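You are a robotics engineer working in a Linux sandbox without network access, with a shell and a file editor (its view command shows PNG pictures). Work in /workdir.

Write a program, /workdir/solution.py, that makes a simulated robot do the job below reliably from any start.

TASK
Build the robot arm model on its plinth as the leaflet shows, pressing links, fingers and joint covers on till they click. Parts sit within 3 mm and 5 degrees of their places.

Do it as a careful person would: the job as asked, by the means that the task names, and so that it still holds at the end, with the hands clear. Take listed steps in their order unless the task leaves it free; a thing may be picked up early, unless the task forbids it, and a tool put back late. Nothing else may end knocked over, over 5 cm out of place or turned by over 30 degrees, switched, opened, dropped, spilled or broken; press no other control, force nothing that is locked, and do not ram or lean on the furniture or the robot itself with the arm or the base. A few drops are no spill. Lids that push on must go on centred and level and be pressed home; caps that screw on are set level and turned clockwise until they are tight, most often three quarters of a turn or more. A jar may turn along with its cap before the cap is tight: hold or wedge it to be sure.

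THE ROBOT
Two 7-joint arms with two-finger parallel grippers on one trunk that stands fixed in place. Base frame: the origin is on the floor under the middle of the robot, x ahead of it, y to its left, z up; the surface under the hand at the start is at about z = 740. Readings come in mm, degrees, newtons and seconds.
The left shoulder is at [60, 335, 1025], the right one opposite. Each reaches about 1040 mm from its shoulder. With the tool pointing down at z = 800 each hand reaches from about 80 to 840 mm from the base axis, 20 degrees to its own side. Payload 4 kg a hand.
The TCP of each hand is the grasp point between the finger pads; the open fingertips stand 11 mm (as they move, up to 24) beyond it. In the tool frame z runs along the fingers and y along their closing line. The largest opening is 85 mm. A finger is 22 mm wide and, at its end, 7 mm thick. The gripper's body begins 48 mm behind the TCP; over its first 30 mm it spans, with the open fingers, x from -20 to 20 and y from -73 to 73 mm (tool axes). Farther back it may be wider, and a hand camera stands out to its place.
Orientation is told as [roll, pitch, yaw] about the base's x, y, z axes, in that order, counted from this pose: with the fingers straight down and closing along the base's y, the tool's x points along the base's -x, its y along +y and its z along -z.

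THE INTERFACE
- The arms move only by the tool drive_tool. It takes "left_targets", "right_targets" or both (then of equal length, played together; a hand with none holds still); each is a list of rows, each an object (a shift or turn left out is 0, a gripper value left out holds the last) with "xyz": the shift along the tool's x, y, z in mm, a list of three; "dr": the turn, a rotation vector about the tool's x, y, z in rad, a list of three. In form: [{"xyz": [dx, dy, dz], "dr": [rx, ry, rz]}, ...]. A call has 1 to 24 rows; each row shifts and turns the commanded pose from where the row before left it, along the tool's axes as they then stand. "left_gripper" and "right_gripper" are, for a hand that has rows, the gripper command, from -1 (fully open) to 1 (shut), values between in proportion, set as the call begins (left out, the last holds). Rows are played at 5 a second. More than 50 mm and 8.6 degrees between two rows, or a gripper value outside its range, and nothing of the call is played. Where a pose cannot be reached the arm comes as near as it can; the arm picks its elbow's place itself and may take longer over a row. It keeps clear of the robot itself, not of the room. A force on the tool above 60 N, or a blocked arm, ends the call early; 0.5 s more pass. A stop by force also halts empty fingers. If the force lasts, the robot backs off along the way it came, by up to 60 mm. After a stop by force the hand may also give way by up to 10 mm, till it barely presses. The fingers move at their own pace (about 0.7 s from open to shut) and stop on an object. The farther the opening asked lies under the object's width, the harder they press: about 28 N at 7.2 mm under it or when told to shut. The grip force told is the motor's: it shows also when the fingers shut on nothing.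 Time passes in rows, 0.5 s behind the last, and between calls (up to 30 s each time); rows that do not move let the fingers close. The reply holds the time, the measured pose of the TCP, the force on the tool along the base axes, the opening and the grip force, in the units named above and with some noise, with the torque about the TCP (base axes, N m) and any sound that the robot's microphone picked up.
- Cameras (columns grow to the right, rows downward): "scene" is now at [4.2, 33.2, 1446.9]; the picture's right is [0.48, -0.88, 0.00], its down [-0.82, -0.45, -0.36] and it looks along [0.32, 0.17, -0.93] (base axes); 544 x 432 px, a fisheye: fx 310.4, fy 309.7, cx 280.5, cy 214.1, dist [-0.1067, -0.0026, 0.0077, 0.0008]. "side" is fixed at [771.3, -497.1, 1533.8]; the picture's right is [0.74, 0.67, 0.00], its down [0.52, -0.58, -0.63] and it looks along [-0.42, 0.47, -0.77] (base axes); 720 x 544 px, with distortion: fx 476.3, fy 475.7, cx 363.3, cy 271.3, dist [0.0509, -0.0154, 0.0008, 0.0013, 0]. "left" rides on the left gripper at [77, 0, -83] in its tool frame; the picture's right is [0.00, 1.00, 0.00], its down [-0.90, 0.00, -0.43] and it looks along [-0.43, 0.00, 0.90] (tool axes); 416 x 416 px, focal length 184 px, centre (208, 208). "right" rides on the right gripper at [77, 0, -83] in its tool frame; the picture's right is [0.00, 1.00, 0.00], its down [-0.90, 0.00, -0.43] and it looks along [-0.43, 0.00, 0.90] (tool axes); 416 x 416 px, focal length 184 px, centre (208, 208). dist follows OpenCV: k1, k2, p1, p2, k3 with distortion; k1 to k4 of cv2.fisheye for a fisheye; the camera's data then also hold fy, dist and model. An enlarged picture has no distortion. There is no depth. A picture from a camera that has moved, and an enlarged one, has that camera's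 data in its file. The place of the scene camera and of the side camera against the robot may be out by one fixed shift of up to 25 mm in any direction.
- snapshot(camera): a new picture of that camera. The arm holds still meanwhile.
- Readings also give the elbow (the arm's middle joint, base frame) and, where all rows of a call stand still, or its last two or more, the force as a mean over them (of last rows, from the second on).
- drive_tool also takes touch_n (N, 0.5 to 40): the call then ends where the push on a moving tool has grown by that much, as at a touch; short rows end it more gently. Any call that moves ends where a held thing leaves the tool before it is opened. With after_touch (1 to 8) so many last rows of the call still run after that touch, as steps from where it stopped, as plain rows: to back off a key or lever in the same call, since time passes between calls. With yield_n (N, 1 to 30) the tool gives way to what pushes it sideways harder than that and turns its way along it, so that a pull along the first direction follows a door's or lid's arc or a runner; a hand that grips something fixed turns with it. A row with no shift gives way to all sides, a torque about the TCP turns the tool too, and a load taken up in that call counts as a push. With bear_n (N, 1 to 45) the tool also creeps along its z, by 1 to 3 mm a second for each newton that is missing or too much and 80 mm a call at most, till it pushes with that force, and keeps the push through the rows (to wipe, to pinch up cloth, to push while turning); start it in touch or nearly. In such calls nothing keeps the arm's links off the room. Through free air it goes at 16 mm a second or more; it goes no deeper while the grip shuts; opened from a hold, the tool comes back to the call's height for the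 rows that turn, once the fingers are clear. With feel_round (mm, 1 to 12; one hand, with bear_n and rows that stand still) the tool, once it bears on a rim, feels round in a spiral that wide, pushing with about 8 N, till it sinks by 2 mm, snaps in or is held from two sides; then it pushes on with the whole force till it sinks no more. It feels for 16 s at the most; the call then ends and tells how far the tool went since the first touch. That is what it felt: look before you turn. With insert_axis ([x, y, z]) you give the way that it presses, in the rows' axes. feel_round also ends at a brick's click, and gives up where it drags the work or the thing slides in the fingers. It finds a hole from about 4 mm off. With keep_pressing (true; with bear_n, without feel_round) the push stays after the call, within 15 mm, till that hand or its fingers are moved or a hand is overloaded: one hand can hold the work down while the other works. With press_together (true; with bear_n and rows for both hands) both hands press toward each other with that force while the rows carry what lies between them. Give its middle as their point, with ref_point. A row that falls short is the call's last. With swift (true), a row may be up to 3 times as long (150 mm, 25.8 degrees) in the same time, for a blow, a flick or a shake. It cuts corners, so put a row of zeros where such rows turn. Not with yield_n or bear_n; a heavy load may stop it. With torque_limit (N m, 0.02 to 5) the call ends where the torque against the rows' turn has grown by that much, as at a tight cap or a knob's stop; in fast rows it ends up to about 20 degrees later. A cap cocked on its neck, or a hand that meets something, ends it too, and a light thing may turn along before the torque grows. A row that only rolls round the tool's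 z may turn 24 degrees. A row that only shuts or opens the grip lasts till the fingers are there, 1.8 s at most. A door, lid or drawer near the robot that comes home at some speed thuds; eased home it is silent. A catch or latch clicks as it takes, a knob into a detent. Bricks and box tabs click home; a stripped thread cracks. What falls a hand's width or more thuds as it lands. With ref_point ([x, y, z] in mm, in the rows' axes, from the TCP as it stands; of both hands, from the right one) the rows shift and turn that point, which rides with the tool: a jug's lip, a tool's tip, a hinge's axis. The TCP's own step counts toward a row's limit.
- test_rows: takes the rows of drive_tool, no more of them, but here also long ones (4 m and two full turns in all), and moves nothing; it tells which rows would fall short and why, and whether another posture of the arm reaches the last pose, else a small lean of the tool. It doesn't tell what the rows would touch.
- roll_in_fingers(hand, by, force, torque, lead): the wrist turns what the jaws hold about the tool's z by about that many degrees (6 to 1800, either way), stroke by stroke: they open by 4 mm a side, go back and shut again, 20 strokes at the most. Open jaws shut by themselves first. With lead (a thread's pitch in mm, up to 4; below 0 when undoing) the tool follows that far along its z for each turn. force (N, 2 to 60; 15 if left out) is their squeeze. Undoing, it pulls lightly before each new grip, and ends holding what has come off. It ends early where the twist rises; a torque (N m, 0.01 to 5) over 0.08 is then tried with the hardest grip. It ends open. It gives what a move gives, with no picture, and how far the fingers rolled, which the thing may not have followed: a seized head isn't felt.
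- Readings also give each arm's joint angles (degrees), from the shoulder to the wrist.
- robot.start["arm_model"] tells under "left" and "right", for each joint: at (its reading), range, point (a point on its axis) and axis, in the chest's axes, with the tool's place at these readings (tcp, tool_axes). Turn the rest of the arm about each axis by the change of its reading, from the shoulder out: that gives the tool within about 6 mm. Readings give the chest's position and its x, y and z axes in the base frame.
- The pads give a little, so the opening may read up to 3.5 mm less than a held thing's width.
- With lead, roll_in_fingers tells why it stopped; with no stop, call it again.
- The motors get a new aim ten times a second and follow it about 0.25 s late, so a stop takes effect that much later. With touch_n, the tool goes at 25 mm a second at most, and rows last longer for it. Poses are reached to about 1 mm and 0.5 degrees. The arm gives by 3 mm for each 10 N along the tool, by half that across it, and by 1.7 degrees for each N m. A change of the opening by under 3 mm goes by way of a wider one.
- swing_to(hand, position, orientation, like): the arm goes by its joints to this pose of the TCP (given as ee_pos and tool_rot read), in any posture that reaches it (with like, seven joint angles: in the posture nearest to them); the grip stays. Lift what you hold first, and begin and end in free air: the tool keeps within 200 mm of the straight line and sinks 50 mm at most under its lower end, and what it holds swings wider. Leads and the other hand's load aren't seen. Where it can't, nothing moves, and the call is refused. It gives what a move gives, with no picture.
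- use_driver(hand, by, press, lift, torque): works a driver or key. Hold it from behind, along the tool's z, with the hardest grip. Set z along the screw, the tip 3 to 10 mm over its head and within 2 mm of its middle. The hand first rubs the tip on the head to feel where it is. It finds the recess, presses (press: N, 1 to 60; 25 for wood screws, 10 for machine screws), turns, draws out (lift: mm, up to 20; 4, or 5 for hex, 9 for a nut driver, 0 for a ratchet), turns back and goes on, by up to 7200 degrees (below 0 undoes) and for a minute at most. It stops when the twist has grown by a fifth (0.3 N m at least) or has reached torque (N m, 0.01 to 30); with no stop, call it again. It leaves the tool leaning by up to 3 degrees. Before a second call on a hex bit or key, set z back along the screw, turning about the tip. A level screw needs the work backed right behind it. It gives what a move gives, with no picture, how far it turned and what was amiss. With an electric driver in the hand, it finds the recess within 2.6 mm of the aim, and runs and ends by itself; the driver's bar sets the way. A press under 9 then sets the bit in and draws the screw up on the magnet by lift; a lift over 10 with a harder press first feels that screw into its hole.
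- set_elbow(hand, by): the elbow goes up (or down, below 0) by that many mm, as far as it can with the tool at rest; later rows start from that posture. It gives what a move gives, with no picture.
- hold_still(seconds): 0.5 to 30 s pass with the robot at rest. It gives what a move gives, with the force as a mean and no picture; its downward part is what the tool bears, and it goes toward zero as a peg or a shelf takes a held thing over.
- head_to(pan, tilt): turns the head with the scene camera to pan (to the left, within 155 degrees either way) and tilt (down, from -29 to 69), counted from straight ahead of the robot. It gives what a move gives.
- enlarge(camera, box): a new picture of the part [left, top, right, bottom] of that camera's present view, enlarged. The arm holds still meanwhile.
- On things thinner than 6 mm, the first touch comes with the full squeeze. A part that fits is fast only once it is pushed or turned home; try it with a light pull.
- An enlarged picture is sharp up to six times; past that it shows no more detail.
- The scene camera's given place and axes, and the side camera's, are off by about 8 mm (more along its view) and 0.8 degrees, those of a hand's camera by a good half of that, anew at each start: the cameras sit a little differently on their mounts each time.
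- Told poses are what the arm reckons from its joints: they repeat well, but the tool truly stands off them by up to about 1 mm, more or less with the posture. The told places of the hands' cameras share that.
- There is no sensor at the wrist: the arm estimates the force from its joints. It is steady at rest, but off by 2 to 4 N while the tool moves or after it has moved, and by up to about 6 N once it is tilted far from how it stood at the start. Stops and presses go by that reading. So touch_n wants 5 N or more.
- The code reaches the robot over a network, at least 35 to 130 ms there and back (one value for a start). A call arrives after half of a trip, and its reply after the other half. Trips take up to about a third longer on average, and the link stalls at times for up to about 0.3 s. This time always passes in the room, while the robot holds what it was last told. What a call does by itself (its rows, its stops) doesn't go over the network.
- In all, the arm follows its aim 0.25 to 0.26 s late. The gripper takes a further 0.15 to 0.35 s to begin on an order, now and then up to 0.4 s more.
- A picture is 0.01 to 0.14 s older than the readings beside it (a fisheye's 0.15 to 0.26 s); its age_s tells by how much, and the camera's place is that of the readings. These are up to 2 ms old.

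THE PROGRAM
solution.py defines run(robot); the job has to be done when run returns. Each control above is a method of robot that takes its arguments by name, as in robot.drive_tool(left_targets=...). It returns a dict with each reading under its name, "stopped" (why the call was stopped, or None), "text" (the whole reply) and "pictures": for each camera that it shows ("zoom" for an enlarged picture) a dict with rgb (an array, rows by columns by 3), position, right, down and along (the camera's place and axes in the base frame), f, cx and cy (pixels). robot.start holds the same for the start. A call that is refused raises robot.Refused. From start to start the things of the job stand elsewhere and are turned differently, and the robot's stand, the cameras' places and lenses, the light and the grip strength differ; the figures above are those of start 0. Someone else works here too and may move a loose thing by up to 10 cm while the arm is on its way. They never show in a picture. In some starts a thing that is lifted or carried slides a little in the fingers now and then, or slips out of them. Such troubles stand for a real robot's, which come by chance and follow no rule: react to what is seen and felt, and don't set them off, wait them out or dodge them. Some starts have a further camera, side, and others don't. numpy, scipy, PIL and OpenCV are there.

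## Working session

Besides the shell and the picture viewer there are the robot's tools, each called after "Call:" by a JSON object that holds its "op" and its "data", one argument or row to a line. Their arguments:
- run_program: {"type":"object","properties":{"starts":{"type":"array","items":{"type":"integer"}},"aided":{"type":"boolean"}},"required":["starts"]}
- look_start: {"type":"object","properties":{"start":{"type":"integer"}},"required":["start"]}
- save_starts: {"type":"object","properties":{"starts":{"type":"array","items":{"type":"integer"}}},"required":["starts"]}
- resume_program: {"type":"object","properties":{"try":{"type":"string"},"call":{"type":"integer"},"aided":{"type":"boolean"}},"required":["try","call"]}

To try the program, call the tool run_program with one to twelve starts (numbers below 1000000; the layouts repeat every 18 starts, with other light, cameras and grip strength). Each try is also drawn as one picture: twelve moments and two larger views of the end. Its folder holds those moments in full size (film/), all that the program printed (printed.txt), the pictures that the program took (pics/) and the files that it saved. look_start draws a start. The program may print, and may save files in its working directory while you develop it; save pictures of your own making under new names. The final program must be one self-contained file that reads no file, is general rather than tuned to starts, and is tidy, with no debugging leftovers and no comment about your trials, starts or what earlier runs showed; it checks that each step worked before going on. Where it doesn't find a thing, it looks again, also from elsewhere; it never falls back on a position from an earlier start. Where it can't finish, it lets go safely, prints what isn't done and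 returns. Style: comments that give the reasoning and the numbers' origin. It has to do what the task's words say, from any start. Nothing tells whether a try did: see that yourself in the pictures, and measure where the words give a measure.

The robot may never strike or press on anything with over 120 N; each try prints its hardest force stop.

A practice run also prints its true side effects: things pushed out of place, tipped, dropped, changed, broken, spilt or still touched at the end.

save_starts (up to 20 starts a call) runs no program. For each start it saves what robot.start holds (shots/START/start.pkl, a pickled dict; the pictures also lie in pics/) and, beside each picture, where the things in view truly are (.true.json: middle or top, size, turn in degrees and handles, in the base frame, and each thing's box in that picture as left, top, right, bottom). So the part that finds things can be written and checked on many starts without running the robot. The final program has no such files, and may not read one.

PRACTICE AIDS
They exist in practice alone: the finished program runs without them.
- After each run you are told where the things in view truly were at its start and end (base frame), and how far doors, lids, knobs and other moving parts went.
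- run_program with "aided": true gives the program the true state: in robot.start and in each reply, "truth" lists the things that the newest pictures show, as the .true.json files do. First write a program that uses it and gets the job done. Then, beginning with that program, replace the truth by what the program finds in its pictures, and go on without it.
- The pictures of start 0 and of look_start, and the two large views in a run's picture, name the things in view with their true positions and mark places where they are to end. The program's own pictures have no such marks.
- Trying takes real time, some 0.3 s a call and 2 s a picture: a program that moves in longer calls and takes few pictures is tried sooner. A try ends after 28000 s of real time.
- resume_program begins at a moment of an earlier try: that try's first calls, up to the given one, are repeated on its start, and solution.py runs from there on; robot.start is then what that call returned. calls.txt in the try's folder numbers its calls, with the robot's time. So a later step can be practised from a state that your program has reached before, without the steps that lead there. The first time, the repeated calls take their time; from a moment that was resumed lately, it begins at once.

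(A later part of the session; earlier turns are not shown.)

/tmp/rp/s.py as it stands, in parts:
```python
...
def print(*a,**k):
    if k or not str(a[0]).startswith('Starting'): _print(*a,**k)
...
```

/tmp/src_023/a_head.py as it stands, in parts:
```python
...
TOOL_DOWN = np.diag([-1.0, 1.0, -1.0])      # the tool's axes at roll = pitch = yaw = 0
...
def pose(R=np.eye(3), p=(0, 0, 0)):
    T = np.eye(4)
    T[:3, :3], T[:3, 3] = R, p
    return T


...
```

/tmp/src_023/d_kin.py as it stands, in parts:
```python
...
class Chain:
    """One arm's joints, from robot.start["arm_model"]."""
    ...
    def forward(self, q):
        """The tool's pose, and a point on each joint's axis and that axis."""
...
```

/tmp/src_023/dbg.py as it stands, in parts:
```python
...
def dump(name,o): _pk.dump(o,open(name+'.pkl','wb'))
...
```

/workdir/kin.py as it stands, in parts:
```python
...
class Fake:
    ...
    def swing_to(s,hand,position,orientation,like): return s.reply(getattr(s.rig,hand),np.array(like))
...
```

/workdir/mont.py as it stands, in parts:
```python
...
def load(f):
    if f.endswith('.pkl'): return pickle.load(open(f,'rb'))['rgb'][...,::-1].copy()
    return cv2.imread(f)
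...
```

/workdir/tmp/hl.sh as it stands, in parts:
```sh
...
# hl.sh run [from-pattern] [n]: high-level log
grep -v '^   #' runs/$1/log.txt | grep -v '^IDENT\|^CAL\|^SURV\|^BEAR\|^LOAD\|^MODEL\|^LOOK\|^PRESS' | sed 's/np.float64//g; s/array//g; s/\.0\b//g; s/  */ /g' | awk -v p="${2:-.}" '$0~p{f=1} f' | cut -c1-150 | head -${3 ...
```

```bash
cd /workdir && grep -n "#112[2-9] \|#113[0-9] \|^[A-Z]" runs/023_start18/log.txt | awk -F: '$1>1005 && $1<1035' | cut -d: -f2- | cut -c1-330 | sed 's/np.float64//g; s/array//g; s/\.0\b//g'; python3 - <<'E'
import pickle,numpy as np
with open('/workdir/runs/023_start18/rec.pkl','rb') as f:
    k=-1
    while True:
        try: c,a,r=pickle.load(f)
        except EOFError: break
        if isinstance(r,str): continue
        k+=1
        if 1108<k<1130:
            print(k,c,r.get('time'),list((r.get('pictures') or {}).keys()),[(t['name'][-8:],t['centre']) for t in r.get('truth') or [] if t['name'] in('model plinth','gripper finger','medium joint cover')], r.get('heard'))
E
```

```text
   #1122 1963.2 drive l 4  [407.9, 108.7, 808.8] [-0.6, 59.8, 34.9] F [-2.4, -1.7, -0.5] w 31.9 31.3 q [-16, 74, -47, 78, 0, 80, 125]  
ROUTE 1 [(398, 102, 791, 194), (379, 94, 802, 175)]
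   #1123 1973.9 swing l 0  [397.6, 101.2, 809.1] [0.2, -44, -159.7] F [-2, -0.3, 0.5] w 31.9 30.6 q [-6, 64, -43, 81, 7, 77, -52]  ['heard: pop, thud']
   #1124 1976.5 drive l 3 {'touch_n': 9} [397.6, 101.1, 764.6] [0.1, -43.9, -159.7] F [-3, 0.6, 1.5] w 31.9 30.7 q [-5, 69, -41, 80, 8, 73, -50]  
   #1125 1977.7 drive l 1 {'left_gripper': -0.13} [397.6, 101, 764.6] [0.1, -43.9, -159.4] F [-2.8, 0.5, 0.2] w 48 0 q [-5, 69, -41, 80, 8, 73, -50]  
   #1126 1979.8 drive l 8  [443, 117.7, 814.7] [0.2, -43.9, -159.4] F [-2.2, -1.5, 0.3] w 48 0 q [-6, 67, -42, 70, 8, 85, -50]  
   #1127 1982.1 swing l 0  [426.5, 156.4, 878.1] [0.4, -35.7, -127.6] F [1.8, -1.2, -0.5] w 48 0 q [-23, 46, -43, 97, -4, 61, -64]  
   #1128 1984.1 swing l 0  [381.3, 222.8, 889.3] [0, -26.4, -90] F [1.8, -2.4, -0.3] w 48 0.1 q [-40, 27, -46, 124, -13, 36, -82]  
   #1129 1985.5 drive l 1 {'left_gripper': -1} [381.4, 222.9, 889.3] [0, -26.4, -90] F [2.1, -2.7, -0.9] w 84.8 0.1 q [-40, 27, -46, 124, -13, 36, -82]  
   #1131 1988.5 swing l 0  [491.7, 156.2, 888.7] [0.1, -26.4, -150.1] F [-1.6, -1.7, 0.5] w 84.8 0 q [-11, 52, -44, 76, 12, 79, -58]  
   #1132 1989.2 drive l 1 {'left_gripper': -1} [491.5, 156.2, 889.1] [0.1, -26.4, -150] F [-1.3, -1.6, 0.7] w 84.8 0.1 q [-11, 52, -44, 76, 12, 79, -58]  
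   #1134 1992.2 swing l 0  [419.6, 150, 1060.6] [0, -0.1, 165.7] F [0.2, -1.7, -0.3] w 84.8 0.1 q [-6, 18, -44, 88, 12, 79, -24]  
   #1135 1993.4 swing l 0  [408.9, 103.5, 1029.6] [-2.5, -5.4, 146.1] F [1.6, 2.1, 0.8] w 84.8 0.2 q [6, 26, -44, 85, 19, 83, -17]  
   #1136 1994.7 swing l 0  [397.4, 57.2, 999.3] [-3.5, -12.1, 127.1] F [0.8, -1.1, 1.7] w 84.8 0 q [17, 34, -45, 79, 26, 89, -10]  
   #1137 1995.9 swing l 0  [386.4, 11, 969.8] [-2.8, -19.1, 108.7] F [-2, 0, 0.8] w 84.8 0 q [29, 43, -43, 72, 32, 95, 0]  
   #1138 1997.4 swing l 0  [374.9, -34.8, 939.5] [-0.2, -26.7, 90.2] F [-0.8, 0.9, 2.5] w 84.8 0.1 q [40, 52, -42, 64, 39, 102, 12]  
   #1139 1998.4 swing l 0  [374.9, -35.4, 889.1] [-0.3, -26.7, 90.3] F [0.8, -2.2, 2.7] w 84.8 0.1 q [39, 55, -43, 67, 41, 97, 8]  
IDENT [(0.88, 'mediu', 89), (0.88, 'mediu', 89), (0.75, 'mediu', 91), (0.74, 'mediu', 91), (0.18, 'mediu', 57)]
EXAMINE [378.45  93.98 752.02] 4 ('medium cover', 89, ([374.94,  91.67, 756.04]), 'low', (0), 'TRUTH d [-0.1 -0.3  0. ] yaw 111 tilt 90') 
CARRY medium cover left Grip w 32 lean 48 17 tilt 89 25 [374.94  91.67 756.04] -> [366.42  98.66 751.47]
1109 drive_tool 1939.1 [] [('l plinth', [520.0, -11.0, 753.0]), ('r finger', [448.0, 27.0, 876.0]), ('r finger', [482.0, 27.0, 877.0]), ('nt cover', [398.0, 102.0, 745.0])] None
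1110 enlarge None ['zoom'] [('l plinth', [520.0, -11.0, 753.0]), ('r finger', [448.0, 27.0, 876.0]), ('r finger', [482.0, 27.0, 877.0]), ('nt cover', [398.0, 102.0, 745.0])] None
1111 swing_to 1943.9 [] [('l plinth', [520.0, -11.0, 753.0]), ('r finger', [448.0, 27.0, 876.0]), ('r finger', [482.0, 27.0, 877.0]), ('nt cover', [398.0, 102.0, 745.0])] None
1112 drive_tool 1944.6 [] [('l plinth', [520.0, -11.0, 753.0]), ('r finger', [448.0, 27.0, 876.0]), ('r finger', [482.0, 27.0, 877.0]), ('nt cover', [398.0, 102.0, 745.0])] None
1113 enlarge None ['zoom'] [('l plinth', [520.0, -11.0, 753.0]), ('r finger', [448.0, 27.0, 876.0]), ('r finger', [482.0, 27.0, 877.0]), ('nt cover', [398.0, 102.0, 745.0])] None
1114 swing_to 1951.0 [] [('l plinth', [520.0, -11.0, 753.0]), ('r finger', [448.0, 27.0, 876.0]), ('r finger', [482.0, 27.0, 877.0]), ('nt cover', [398.0, 102.0, 745.0])] None
1115 swing_to 1952.4 [] [('l plinth', [520.0, -11.0, 753.0]), ('r finger', [448.0, 27.0, 876.0]), ('r finger', [482.0, 27.0, 877.0]), ('nt cover', [398.0, 102.0, 745.0])] None
1116 swing_to 1953.9 [] [('l plinth', [520.0, -11.0, 753.0]), ('r finger', [448.0, 27.0, 876.0]), ('r finger', [482.0, 27.0, 877.0]), ('nt cover', [398.0, 102.0, 745.0])] None
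1117 swing_to 1955.2 [] [('l plinth', [520.0, -11.0, 753.0]), ('r finger', [448.0, 27.0, 876.0]), ('r finger', [482.0, 27.0, 877.0]), ('nt cover', [398.0, 102.0, 745.0])] None
1118 drive_tool 1956.6 [] [('l plinth', [520.0, -11.0, 753.0]), ('r finger', [448.0, 27.0, 876.0]), ('r finger', [482.0, 27.0, 877.0]), ('nt cover', [398.0, 102.0, 745.0])] None
1119 drive_tool 1957.8 [] [('l plinth', [520.0, -11.0, 753.0]), ('r finger', [448.0, 27.0, 876.0]), ('r finger', [482.0, 27.0, 877.0]), ('nt cover', [398.0, 102.0, 745.0])] None
1120 drive_tool 1960.0 [] [('l plinth', [520.0, -11.0, 753.0]), ('r finger', [448.0, 27.0, 876.0]), ('r finger', [482.0, 27.0, 877.0]), ('nt cover', [398.0, 102.0, 745.0])] None
1121 drive_tool 1961.8 [] [('l plinth', [520.0, -11.0, 753.0]), ('r finger', [448.0, 27.0, 876.0]), ('r finger', [482.0, 27.0, 877.0]), ('nt cover', [398.0, 101.0, 746.0])] None
1122 drive_tool 1963.2 [] [('l plinth', [520.0, -11.0, 753.0]), ('r finger', [448.0, 27.0, 876.0]), ('r finger', [482.0, 27.0, 877.0]), ('nt cover', [398.0, 102.0, 791.0])] None
1123 swing_to 1973.9 [] [('l plinth', [596.0, -64.0, 753.0]), ('r finger', [470.0, -72.0, 746.0]), ('r finger', [566.0, -19.0, 877.0]), ('nt cover', [378.0, 94.0, 802.0])] pop, thud
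1124 drive_tool 1976.5 [] [('l plinth', [596.0, -64.0, 753.0]), ('r finger', [470.0, -72.0, 746.0]), ('r finger', [566.0, -19.0, 877.0]), ('nt cover', [378.0, 94.0, 757.0])] None
1125 drive_tool 1977.7 [] [('l plinth', [596.0, -64.0, 753.0]), ('r finger', [470.0, -72.0, 746.0]), ('r finger', [566.0, -19.0, 877.0]), ('nt cover', [375.0, 92.0, 756.0])] None
1126 drive_tool 1979.8 [] [('l plinth', [596.0, -64.0, 753.0]), ('r finger', [470.0, -72.0, 746.0]), ('r finger', [566.0, -19.0, 877.0]), ('nt cover', [375.0, 92.0, 756.0])] None
1127 swing_to 1982.1 [] [('l plinth', [596.0, -64.0, 753.0]), ('r finger', [470.0, -72.0, 746.0]), ('r finger', [566.0, -19.0, 877.0]), ('nt cover', [375.0, 92.0, 756.0])] None
1128 swing_to 1984.1 [] [('l plinth', [596.0, -64.0, 753.0]), ('r finger', [470.0, -72.0, 746.0]), ('r finger', [566.0, -19.0, 877.0]), ('nt cover', [375.0, 92.0, 756.0])] None
1129 drive_tool 1985.5 [] [('l plinth', [596.0, -64.0, 753.0]), ('r finger', [470.0, -72.0, 746.0]), ('r finger', [566.0, -19.0, 877.0]), ('nt cover', [375.0, 92.0, 756.0])] None
```

```bash
cd /workdir && sed -n '1120,1126p' runs/023_start18/calls.txt | cut -c1-200; python3 - <<'E'
import pickle,numpy as np
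with open('/workdir/runs/023_start18/rec.pkl','rb') as f:
    k=-1
    while True:
        try: c,a,r=pickle.load(f)
        except EOFError: break
        if isinstance(r,str): print('refused',k,r[:200]); continue
        k+=1
        if k in(1122,1123): print(k,c,a if k==1123 else '',r['text'][:1500] if k==1123 else r['left_joint angles'])
E
```

```text
1120 1960.0 s drive_tool
1121 1961.8 s drive_tool
1122 1963.2 s drive_tool
1123 1973.9 s swing_to
1124 1976.5 s drive_tool
1125 1977.7 s drive_tool
1126 1979.8 s drive_tool
1122 drive_tool  [-16.5, 74.5, -47.4, 77.6, 0.2, 79.5, 125.4]
1123 swing_to {'hand': 'left', 'position': [397.7682052666152, 101.09326345601644, 809.1499942458507], 'orientation': [0.206989940938327, -44.02557902709463, -159.48901638068506], 'like': [-6.956104182767554, 65.23518190434132, -45.0, 80.6582591212918, 8.508033300522166, 76.94873988241318, -53.24002989527493]} time: 1973.9
left_ee_pos: [397.6, 101.2, 809.1]
left_tool_rot: [0.2, -44.0, -159.7]
left_force: [-2.0, -0.3, 0.5]
left_ft_torque: [-0.02, -0.21, 0.0]
left_grip_width: 31.9
left_gripper_force: 30.6
left_joint angles: [-6.1, 64.5, -43.2, 80.6, 7.1, 76.9, -51.9]
left_elbow: [435.0, 377.0, 1209.9]
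right_ee_pos: [410.2, -464.9, 1060.0]
right_tool_rot: [-0.1, -0.2, -90.2]
right_force: [1.3, -1.8, -0.2]
right_ft_torque: [0.23, 0.2, 0.06]
right_grip_width: 84.8
right_gripper_force: 0.0
right_joint angles: [-55.7, 13.6, -43.6, 92.5, 9.7, 77.8, 100.7]
right_elbow: [107.0, -412.0, 1435.0]
chest position: [0.0, 0.1, 1024.8]
chest axes: [[1.0, 0.0, 0.0], [0.0, 1.0, 0.0], [0.0, 0.0, 1.0]]
head pan, tilt: [0.1, 59.9]
heard: pop, thud
```

```bash
cd /workdir && cat > tmp/sw.py <<'E'
def run(robot):
    import numpy as np
    from scipy.spatial.transform import Rotation
    tr=lambda r:[(t['name'][-8:],t['centre']) for t in r.get('truth') or [] if t['name'] in('model plinth','gripper finger')]
    s=robot.start
    print(s['time'],s['left_joint angles'],tr(s))
    r=robot.swing_to(hand='left',position=[397.7682052666152, 101.09326345601644, 809.1499942458507],orientation=[0.206989940938327, -44.02557902709463, -159.48901638068506],like=[-6.956104182767554, 65.23518190434132, -45.0, 80.6582591212918, 8.508033300522166, 76.94873988241318, -53.24002989527493])
    print(r['time'],r['left_joint angles'],r.get('heard'),tr(r))
E
cp tmp/sw.py solution.py
```

```text
(no output)
```

Call:
{"op": "resume_program", "data": {
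  "try": "023_start18",
  "call": 1122,
  "aided": true
}}

```text
start 18: the program ran to its end; ended at 1974 s after 1 calls; force stops 0; side effects: model cover medium is still touched; picture: runs/024_start18/film.png
truly, at the start (base frame, mm): model plinth middle [476.0, 7.0, 753.0], turned -89.0 degrees; shoulder post middle [599.0, -57.0, 755.0], turned 15.0 degrees; upper arm link middle [349.0, 302.0, 753.0], turned -47.0 degrees; forearm link middle [330.0, 85.0, 752.0], turned -136.0 degrees; gripper body middle [302.0, -147.0, 751.0], turned 51.0 degrees; gripper finger middle [690.0, -250.0, 746.0], turned -21.0 degrees; gripper finger middle [346.0, -299.0, 746.0], turned -86.0 degrees; large joint cover middle [250.0, -321.0, 746.0], turned 21.0 degrees; medium joint cover middle [457.0, -121.0, 746.0], turned 99.0 degrees; small joint cover middle [481.0, -234.0, 746.0], turned -62.0 degrees; robot model leaflet middle [765.0, 7.0, 873.0], turned -92.0 degrees
truly, at the end (base frame, mm): model plinth middle [592.0, -59.0, 753.0], turned 165.0 degrees; shoulder post middle [604.0, -83.0, 795.0], turned 165.0 degrees; upper arm link middle [624.0, -68.0, 862.0], turned 165.0 degrees; forearm link middle [597.0, -43.0, 917.0], turned 165.0 degrees; gripper body middle [546.0, -16.0, 915.0], turned 165.0 degrees; gripper finger middle [554.0, 63.0, 746.0], turned -6.0 degrees; gripper finger middle [565.0, -13.0, 877.0], turned 165.0 degrees; large joint cover middle [250.0, -321.0, 746.0], turned 21.0 degrees; medium joint cover middle [379.0, 94.0, 802.0], turned 101.0 degrees; small joint cover middle [548.0, -7.0, 929.0], turned 166.0 degrees; orange t-shirt middle [453.0, -516.0, 756.0], its own corners (two of the hem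, then the upper outer ends) [[313.0, -607.0, 742.0], [425.0, -479.0, 741.0], [474.0, -484.0, 745.0], [256.0, -537.0, 749.0]], the middle of its top edge [442.0, -410.0, 743.0], 33% lying open; robot model leaflet middle [773.0, 6.0, 873.0], turned -91.0 degrees
1963.2 [-16.5, 74.5, -47.4, 77.6, 0.2, 79.5, 125.4] [('l plinth', [520.0, -11.0, 753.0]), ('r finger', [448.0, 27.0, 876.0]), ('r finger', [482.0, 27.0, 877.0])]
1974.0 [-6.3, 64.6, -43.2, 80.6, 7.0, 76.9, -52.0] pop, thud [('l plinth', [592.0, -59.0, 753.0]), ('r finger', [554.0, 63.0, 746.0]), ('r finger', [565.0, -13.0, 877.0])]
```

View /workdir/runs/024_start18/film.png

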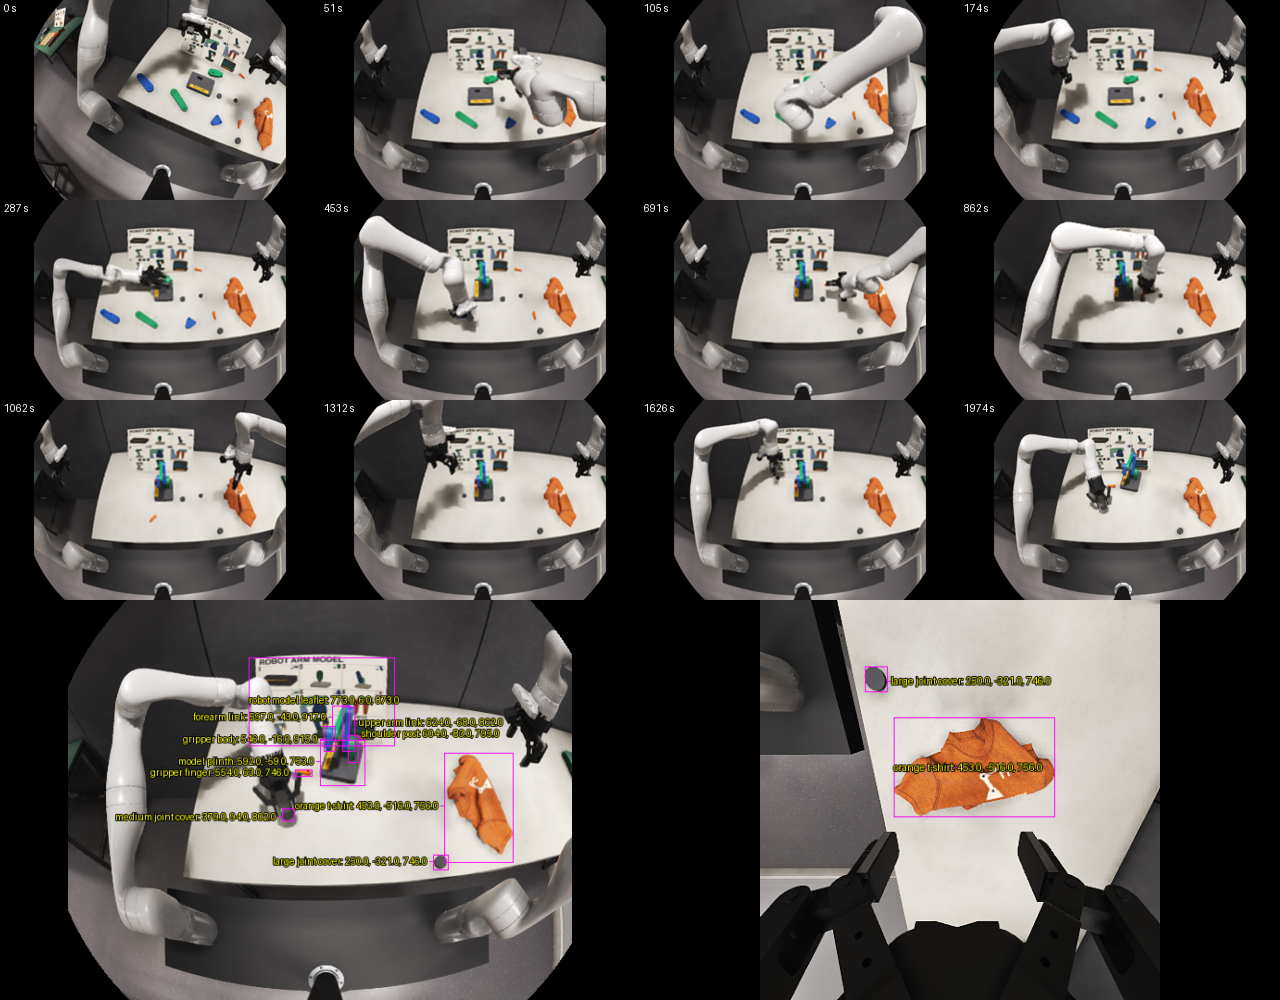

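```bash
cd /workdir && cat src/a_head.py src/d_kin.py > solution.py && cat >> solution.py <<'E'
def run(robot):
    tr=lambda r:[(t['name'][-8:],t['centre']) for t in r.get('truth') or [] if t['name'] in('model plinth',)]
    s=robot.start
    import pickle
    ch=Chain(ARM,CHEST)
    a=np.array(s['left_joint angles']); b=np.array([-6.956104182767554, 65.23518190434132, -45.0, 80.6582591212918, 8.508033300522166, 76.94873988241318, -53.24002989527493])
    for q in np.linspace(a,b,7)[1:]:
        goal=ch.forward(q)[0]
        rpy = Rotation.from_matrix(goal[:3, :3] @ TOOL_DOWN).as_euler("xyz", degrees=True)
        try:
            r=robot.swing_to(hand='left',position=goal[:3,3].tolist(),orientation=rpy.tolist(),like=q.tolist())
            print(r['time'],r['left_joint angles'],r.get('heard'),tr(r))
        except robot.Refused as e: print('refused',e)
E
python3 - <<'E'
import pickle
c,a,r=pickle.load(open('/workdir/runs/023_start18/rec.pkl','rb'))
open('/workdir/solution.py','a').write('ARM=%r\nCHEST=pose(np.array(%r).T,%r)\n'%(r['arm_model']['left'],r['chest axes'],r['chest position']))
E
tail -2 solution.py | cut -c1-300
```

```text
ARM={'at': [6.26, 32.91, -32.05, 70.99, 17.01, 80.62, 143.11], 'range': [[-175.0, 175.0], [-126.0, 126.0], [-175.0, 175.0], [2.0, 145.0], [-175.0, 175.0], [-117.0, 117.0], [-175.0, 175.0]], 'point': [[60.0, 330.0, -128.4], [60.6, 335.3, 0.0], [174.9, 329.2, 176.6], [285.1, 311.7, 355.1], [446.3, 183
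CHEST=pose(np.array([[1.0, 0.0004, 0.0], [-0.0004, 1.0, 0.0], [0.0, 0.0, 1.0]]).T,[0.0, 0.1, 1024.8])
```

Call:
{"op": "resume_program", "data": {
  "try": "023_start18",
  "call": 1122,
  "aided": true
}}

```text
start 18: the program ran to its end; ended at 1977 s after 6 calls; force stops 0; side effects: model cover medium is still touched; picture: runs/025_start18/film.png
truly, at the start (base frame, mm): model plinth middle [476.0, 7.0, 753.0], turned -89.0 degrees; shoulder post middle [599.0, -57.0, 755.0], turned 15.0 degrees; upper arm link middle [349.0, 302.0, 753.0], turned -47.0 degrees; forearm link middle [330.0, 85.0, 752.0], turned -136.0 degrees; gripper body middle [302.0, -147.0, 751.0], turned 51.0 degrees; gripper finger middle [690.0, -250.0, 746.0], turned -21.0 degrees; gripper finger middle [346.0, -299.0, 746.0], turned -86.0 degrees; large joint cover middle [250.0, -321.0, 746.0], turned 21.0 degrees; medium joint cover middle [457.0, -121.0, 746.0], turned 99.0 degrees; small joint cover middle [481.0, -234.0, 746.0], turned -62.0 degrees; robot model leaflet middle [765.0, 7.0, 873.0], turned -92.0 degrees
truly, at the end (base frame, mm): model plinth middle [520.0, -11.0, 753.0], turned -179.0 degrees; shoulder post middle [539.0, -30.0, 795.0], turned -179.0 degrees; upper arm link middle [554.0, -10.0, 862.0], turned -179.0 degrees; forearm link middle [521.0, 6.0, 917.0], turned -179.0 degrees; gripper body middle [465.0, 19.0, 915.0], turned -179.0 degrees; gripper finger middle [448.0, 27.0, 876.0], turned -179.0 degrees; gripper finger middle [482.0, 27.0, 877.0], turned -179.0 degrees; large joint cover middle [250.0, -321.0, 746.0], turned 21.0 degrees; medium joint cover middle [379.0, 94.0, 802.0], turned 101.0 degrees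; small joint cover middle [465.0, 28.0, 929.0], turned -178.0 degrees; orange t-shirt middle [453.0, -516.0, 756.0], its own corners (two of the hem, then the upper outer ends) [[313.0, -607.0, 742.0], [425.0, -479.0, 741.0], [474.0, -484.0, 745.0], [256.0, -537.0, 749.0]], the middle of its top edge [442.0, -410.0, 743.0], 33% lying open; robot model leaflet middle [765.0, 7.0, 873.0], turned -92.0 degrees
1965.5 [-14.9, 72.8, -46.9, 78.1, 1.5, 79.1, 95.6] None [('l plinth', [520.0, -11.0, 753.0])]
1967.7 [-13.1, 70.9, -45.6, 78.8, 2.0, 78.5, 66.8] None [('l plinth', [520.0, -11.0, 753.0])]
1969.9 [-11.4, 69.5, -45.3, 79.1, 3.6, 78.3, 36.9] None [('l plinth', [520.0, -11.0, 753.0])]
1972.2 [-9.6, 67.4, -44.1, 80.0, 4.3, 77.3, 7.8] None [('l plinth', [520.0, -11.0, 753.0])]
1974.4 [-7.5, 66.0, -43.3, 79.9, 5.5, 77.6, -22.0] None [('l plinth', [520.0, -11.0, 753.0])]
1976.7 [-6.2, 64.5, -43.2, 80.6, 7.0, 76.8, -51.7] None [('l plinth', [520.0, -11.0, 753.0])]
```

```bash
cd /workdir && cat > tmp/swings.py <<'E'
import pickle,glob,sys,numpy as np
rows=[]
for p in sorted(glob.glob('runs/02[0-3]_*/rec.pkl')):
    last=None; prev=None
    with open(p,'rb') as f:
        k=-1
        while True:
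            try: c,a,r=pickle.load(f)
            except EOFError: break
            if isinstance(r,str):
                print(p[5:17],k,'REFUSED',r[:140]); continue
            k+=1
            if c=='swing_to' and not r['stopped']:
                h=a['hand']; q0=np.array(last[h+'_joint angles']); q1=np.array(r[h+'_joint angles'])
                rows.append((p[5:-8],k,prev,r['time']-last['time'],q0,q1,last[h+'_ee_pos'],r[h+'_ee_pos'],np.array(a['like']),last[h+'_gripper_force'],last[h+'_grip_width'],h))
            if 'time' in r: last=r
            prev=c
pickle.dump(rows,open('tmp/swings.pkl','wb')); print(len(rows))
E
python3 tmp/swings.py | tail -20
python3 - <<'E'
import pickle,numpy as np
np.set_printoptions(precision=0,suppress=True,linewidth=200)
R=pickle.load(open('/workdir/tmp/swings.pkl','rb'))
S=[r for r in R if r[2]=='swing_to']
d=np.array([np.abs(r[5]-r[4]) for r in S]); t=np.array([r[3] for r in S])
for j in range(7):
    m=d.argmax(1)==j
    if m.sum()>5: print(j,m.sum(),np.polyfit(d[m,j],t[m],1).round(4).tolist(), np.percentile(t[m]-d[m,j]/20,[5,50,95,100]).round(2).tolist())
E
```

```text
020_start12/ 113 REFUSED it found no way there; nothing moved
020_start15/ 292 REFUSED it found no way there; nothing moved
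020_start15/ 406 REFUSED it found no way there; nothing moved
020_start2/r 146 REFUSED it found no way there; nothing moved
021_start3/r 369 REFUSED it found no way there; nothing moved
021_start3/r 544 REFUSED it found no way there; nothing moved
022_start3/r 712 REFUSED it found no way there; nothing moved
022_start3/r 714 REFUSED it found no way there; nothing moved
022_start3/r 716 REFUSED it found no way there; nothing moved
022_start3/r 745 REFUSED it found no way there; nothing moved
022_start3/r 747 REFUSED it found no way there; nothing moved
022_start3/r 749 REFUSED it found no way there; nothing moved
022_start3/r 779 REFUSED it found no way there; nothing moved
022_start3/r 781 REFUSED it found no way there; nothing moved
022_start3/r 812 REFUSED it found no way there; nothing moved
022_start3/r 814 REFUSED it found no way there; nothing moved
022_start3/r 816 REFUSED it found no way there; nothing moved
6998
0 698 [0.0559, 0.631] [0.51, 0.66, 1.85, 11.17]
1 250 [0.0078, 2.1671] [0.5, 0.66, 1.54, 10.5]
3 367 [0.0454, 0.8125] [0.53, 0.67, 0.88, 2.16]
4 706 [0.0525, 0.7738] [0.71, 0.81, 1.03, 6.39]
5 200 [0.0431, 1.2047] [0.73, 0.82, 2.82, 10.24]
6 2018 [0.0504, 0.8359] [0.72, 0.82, 1.09, 9.1]
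```

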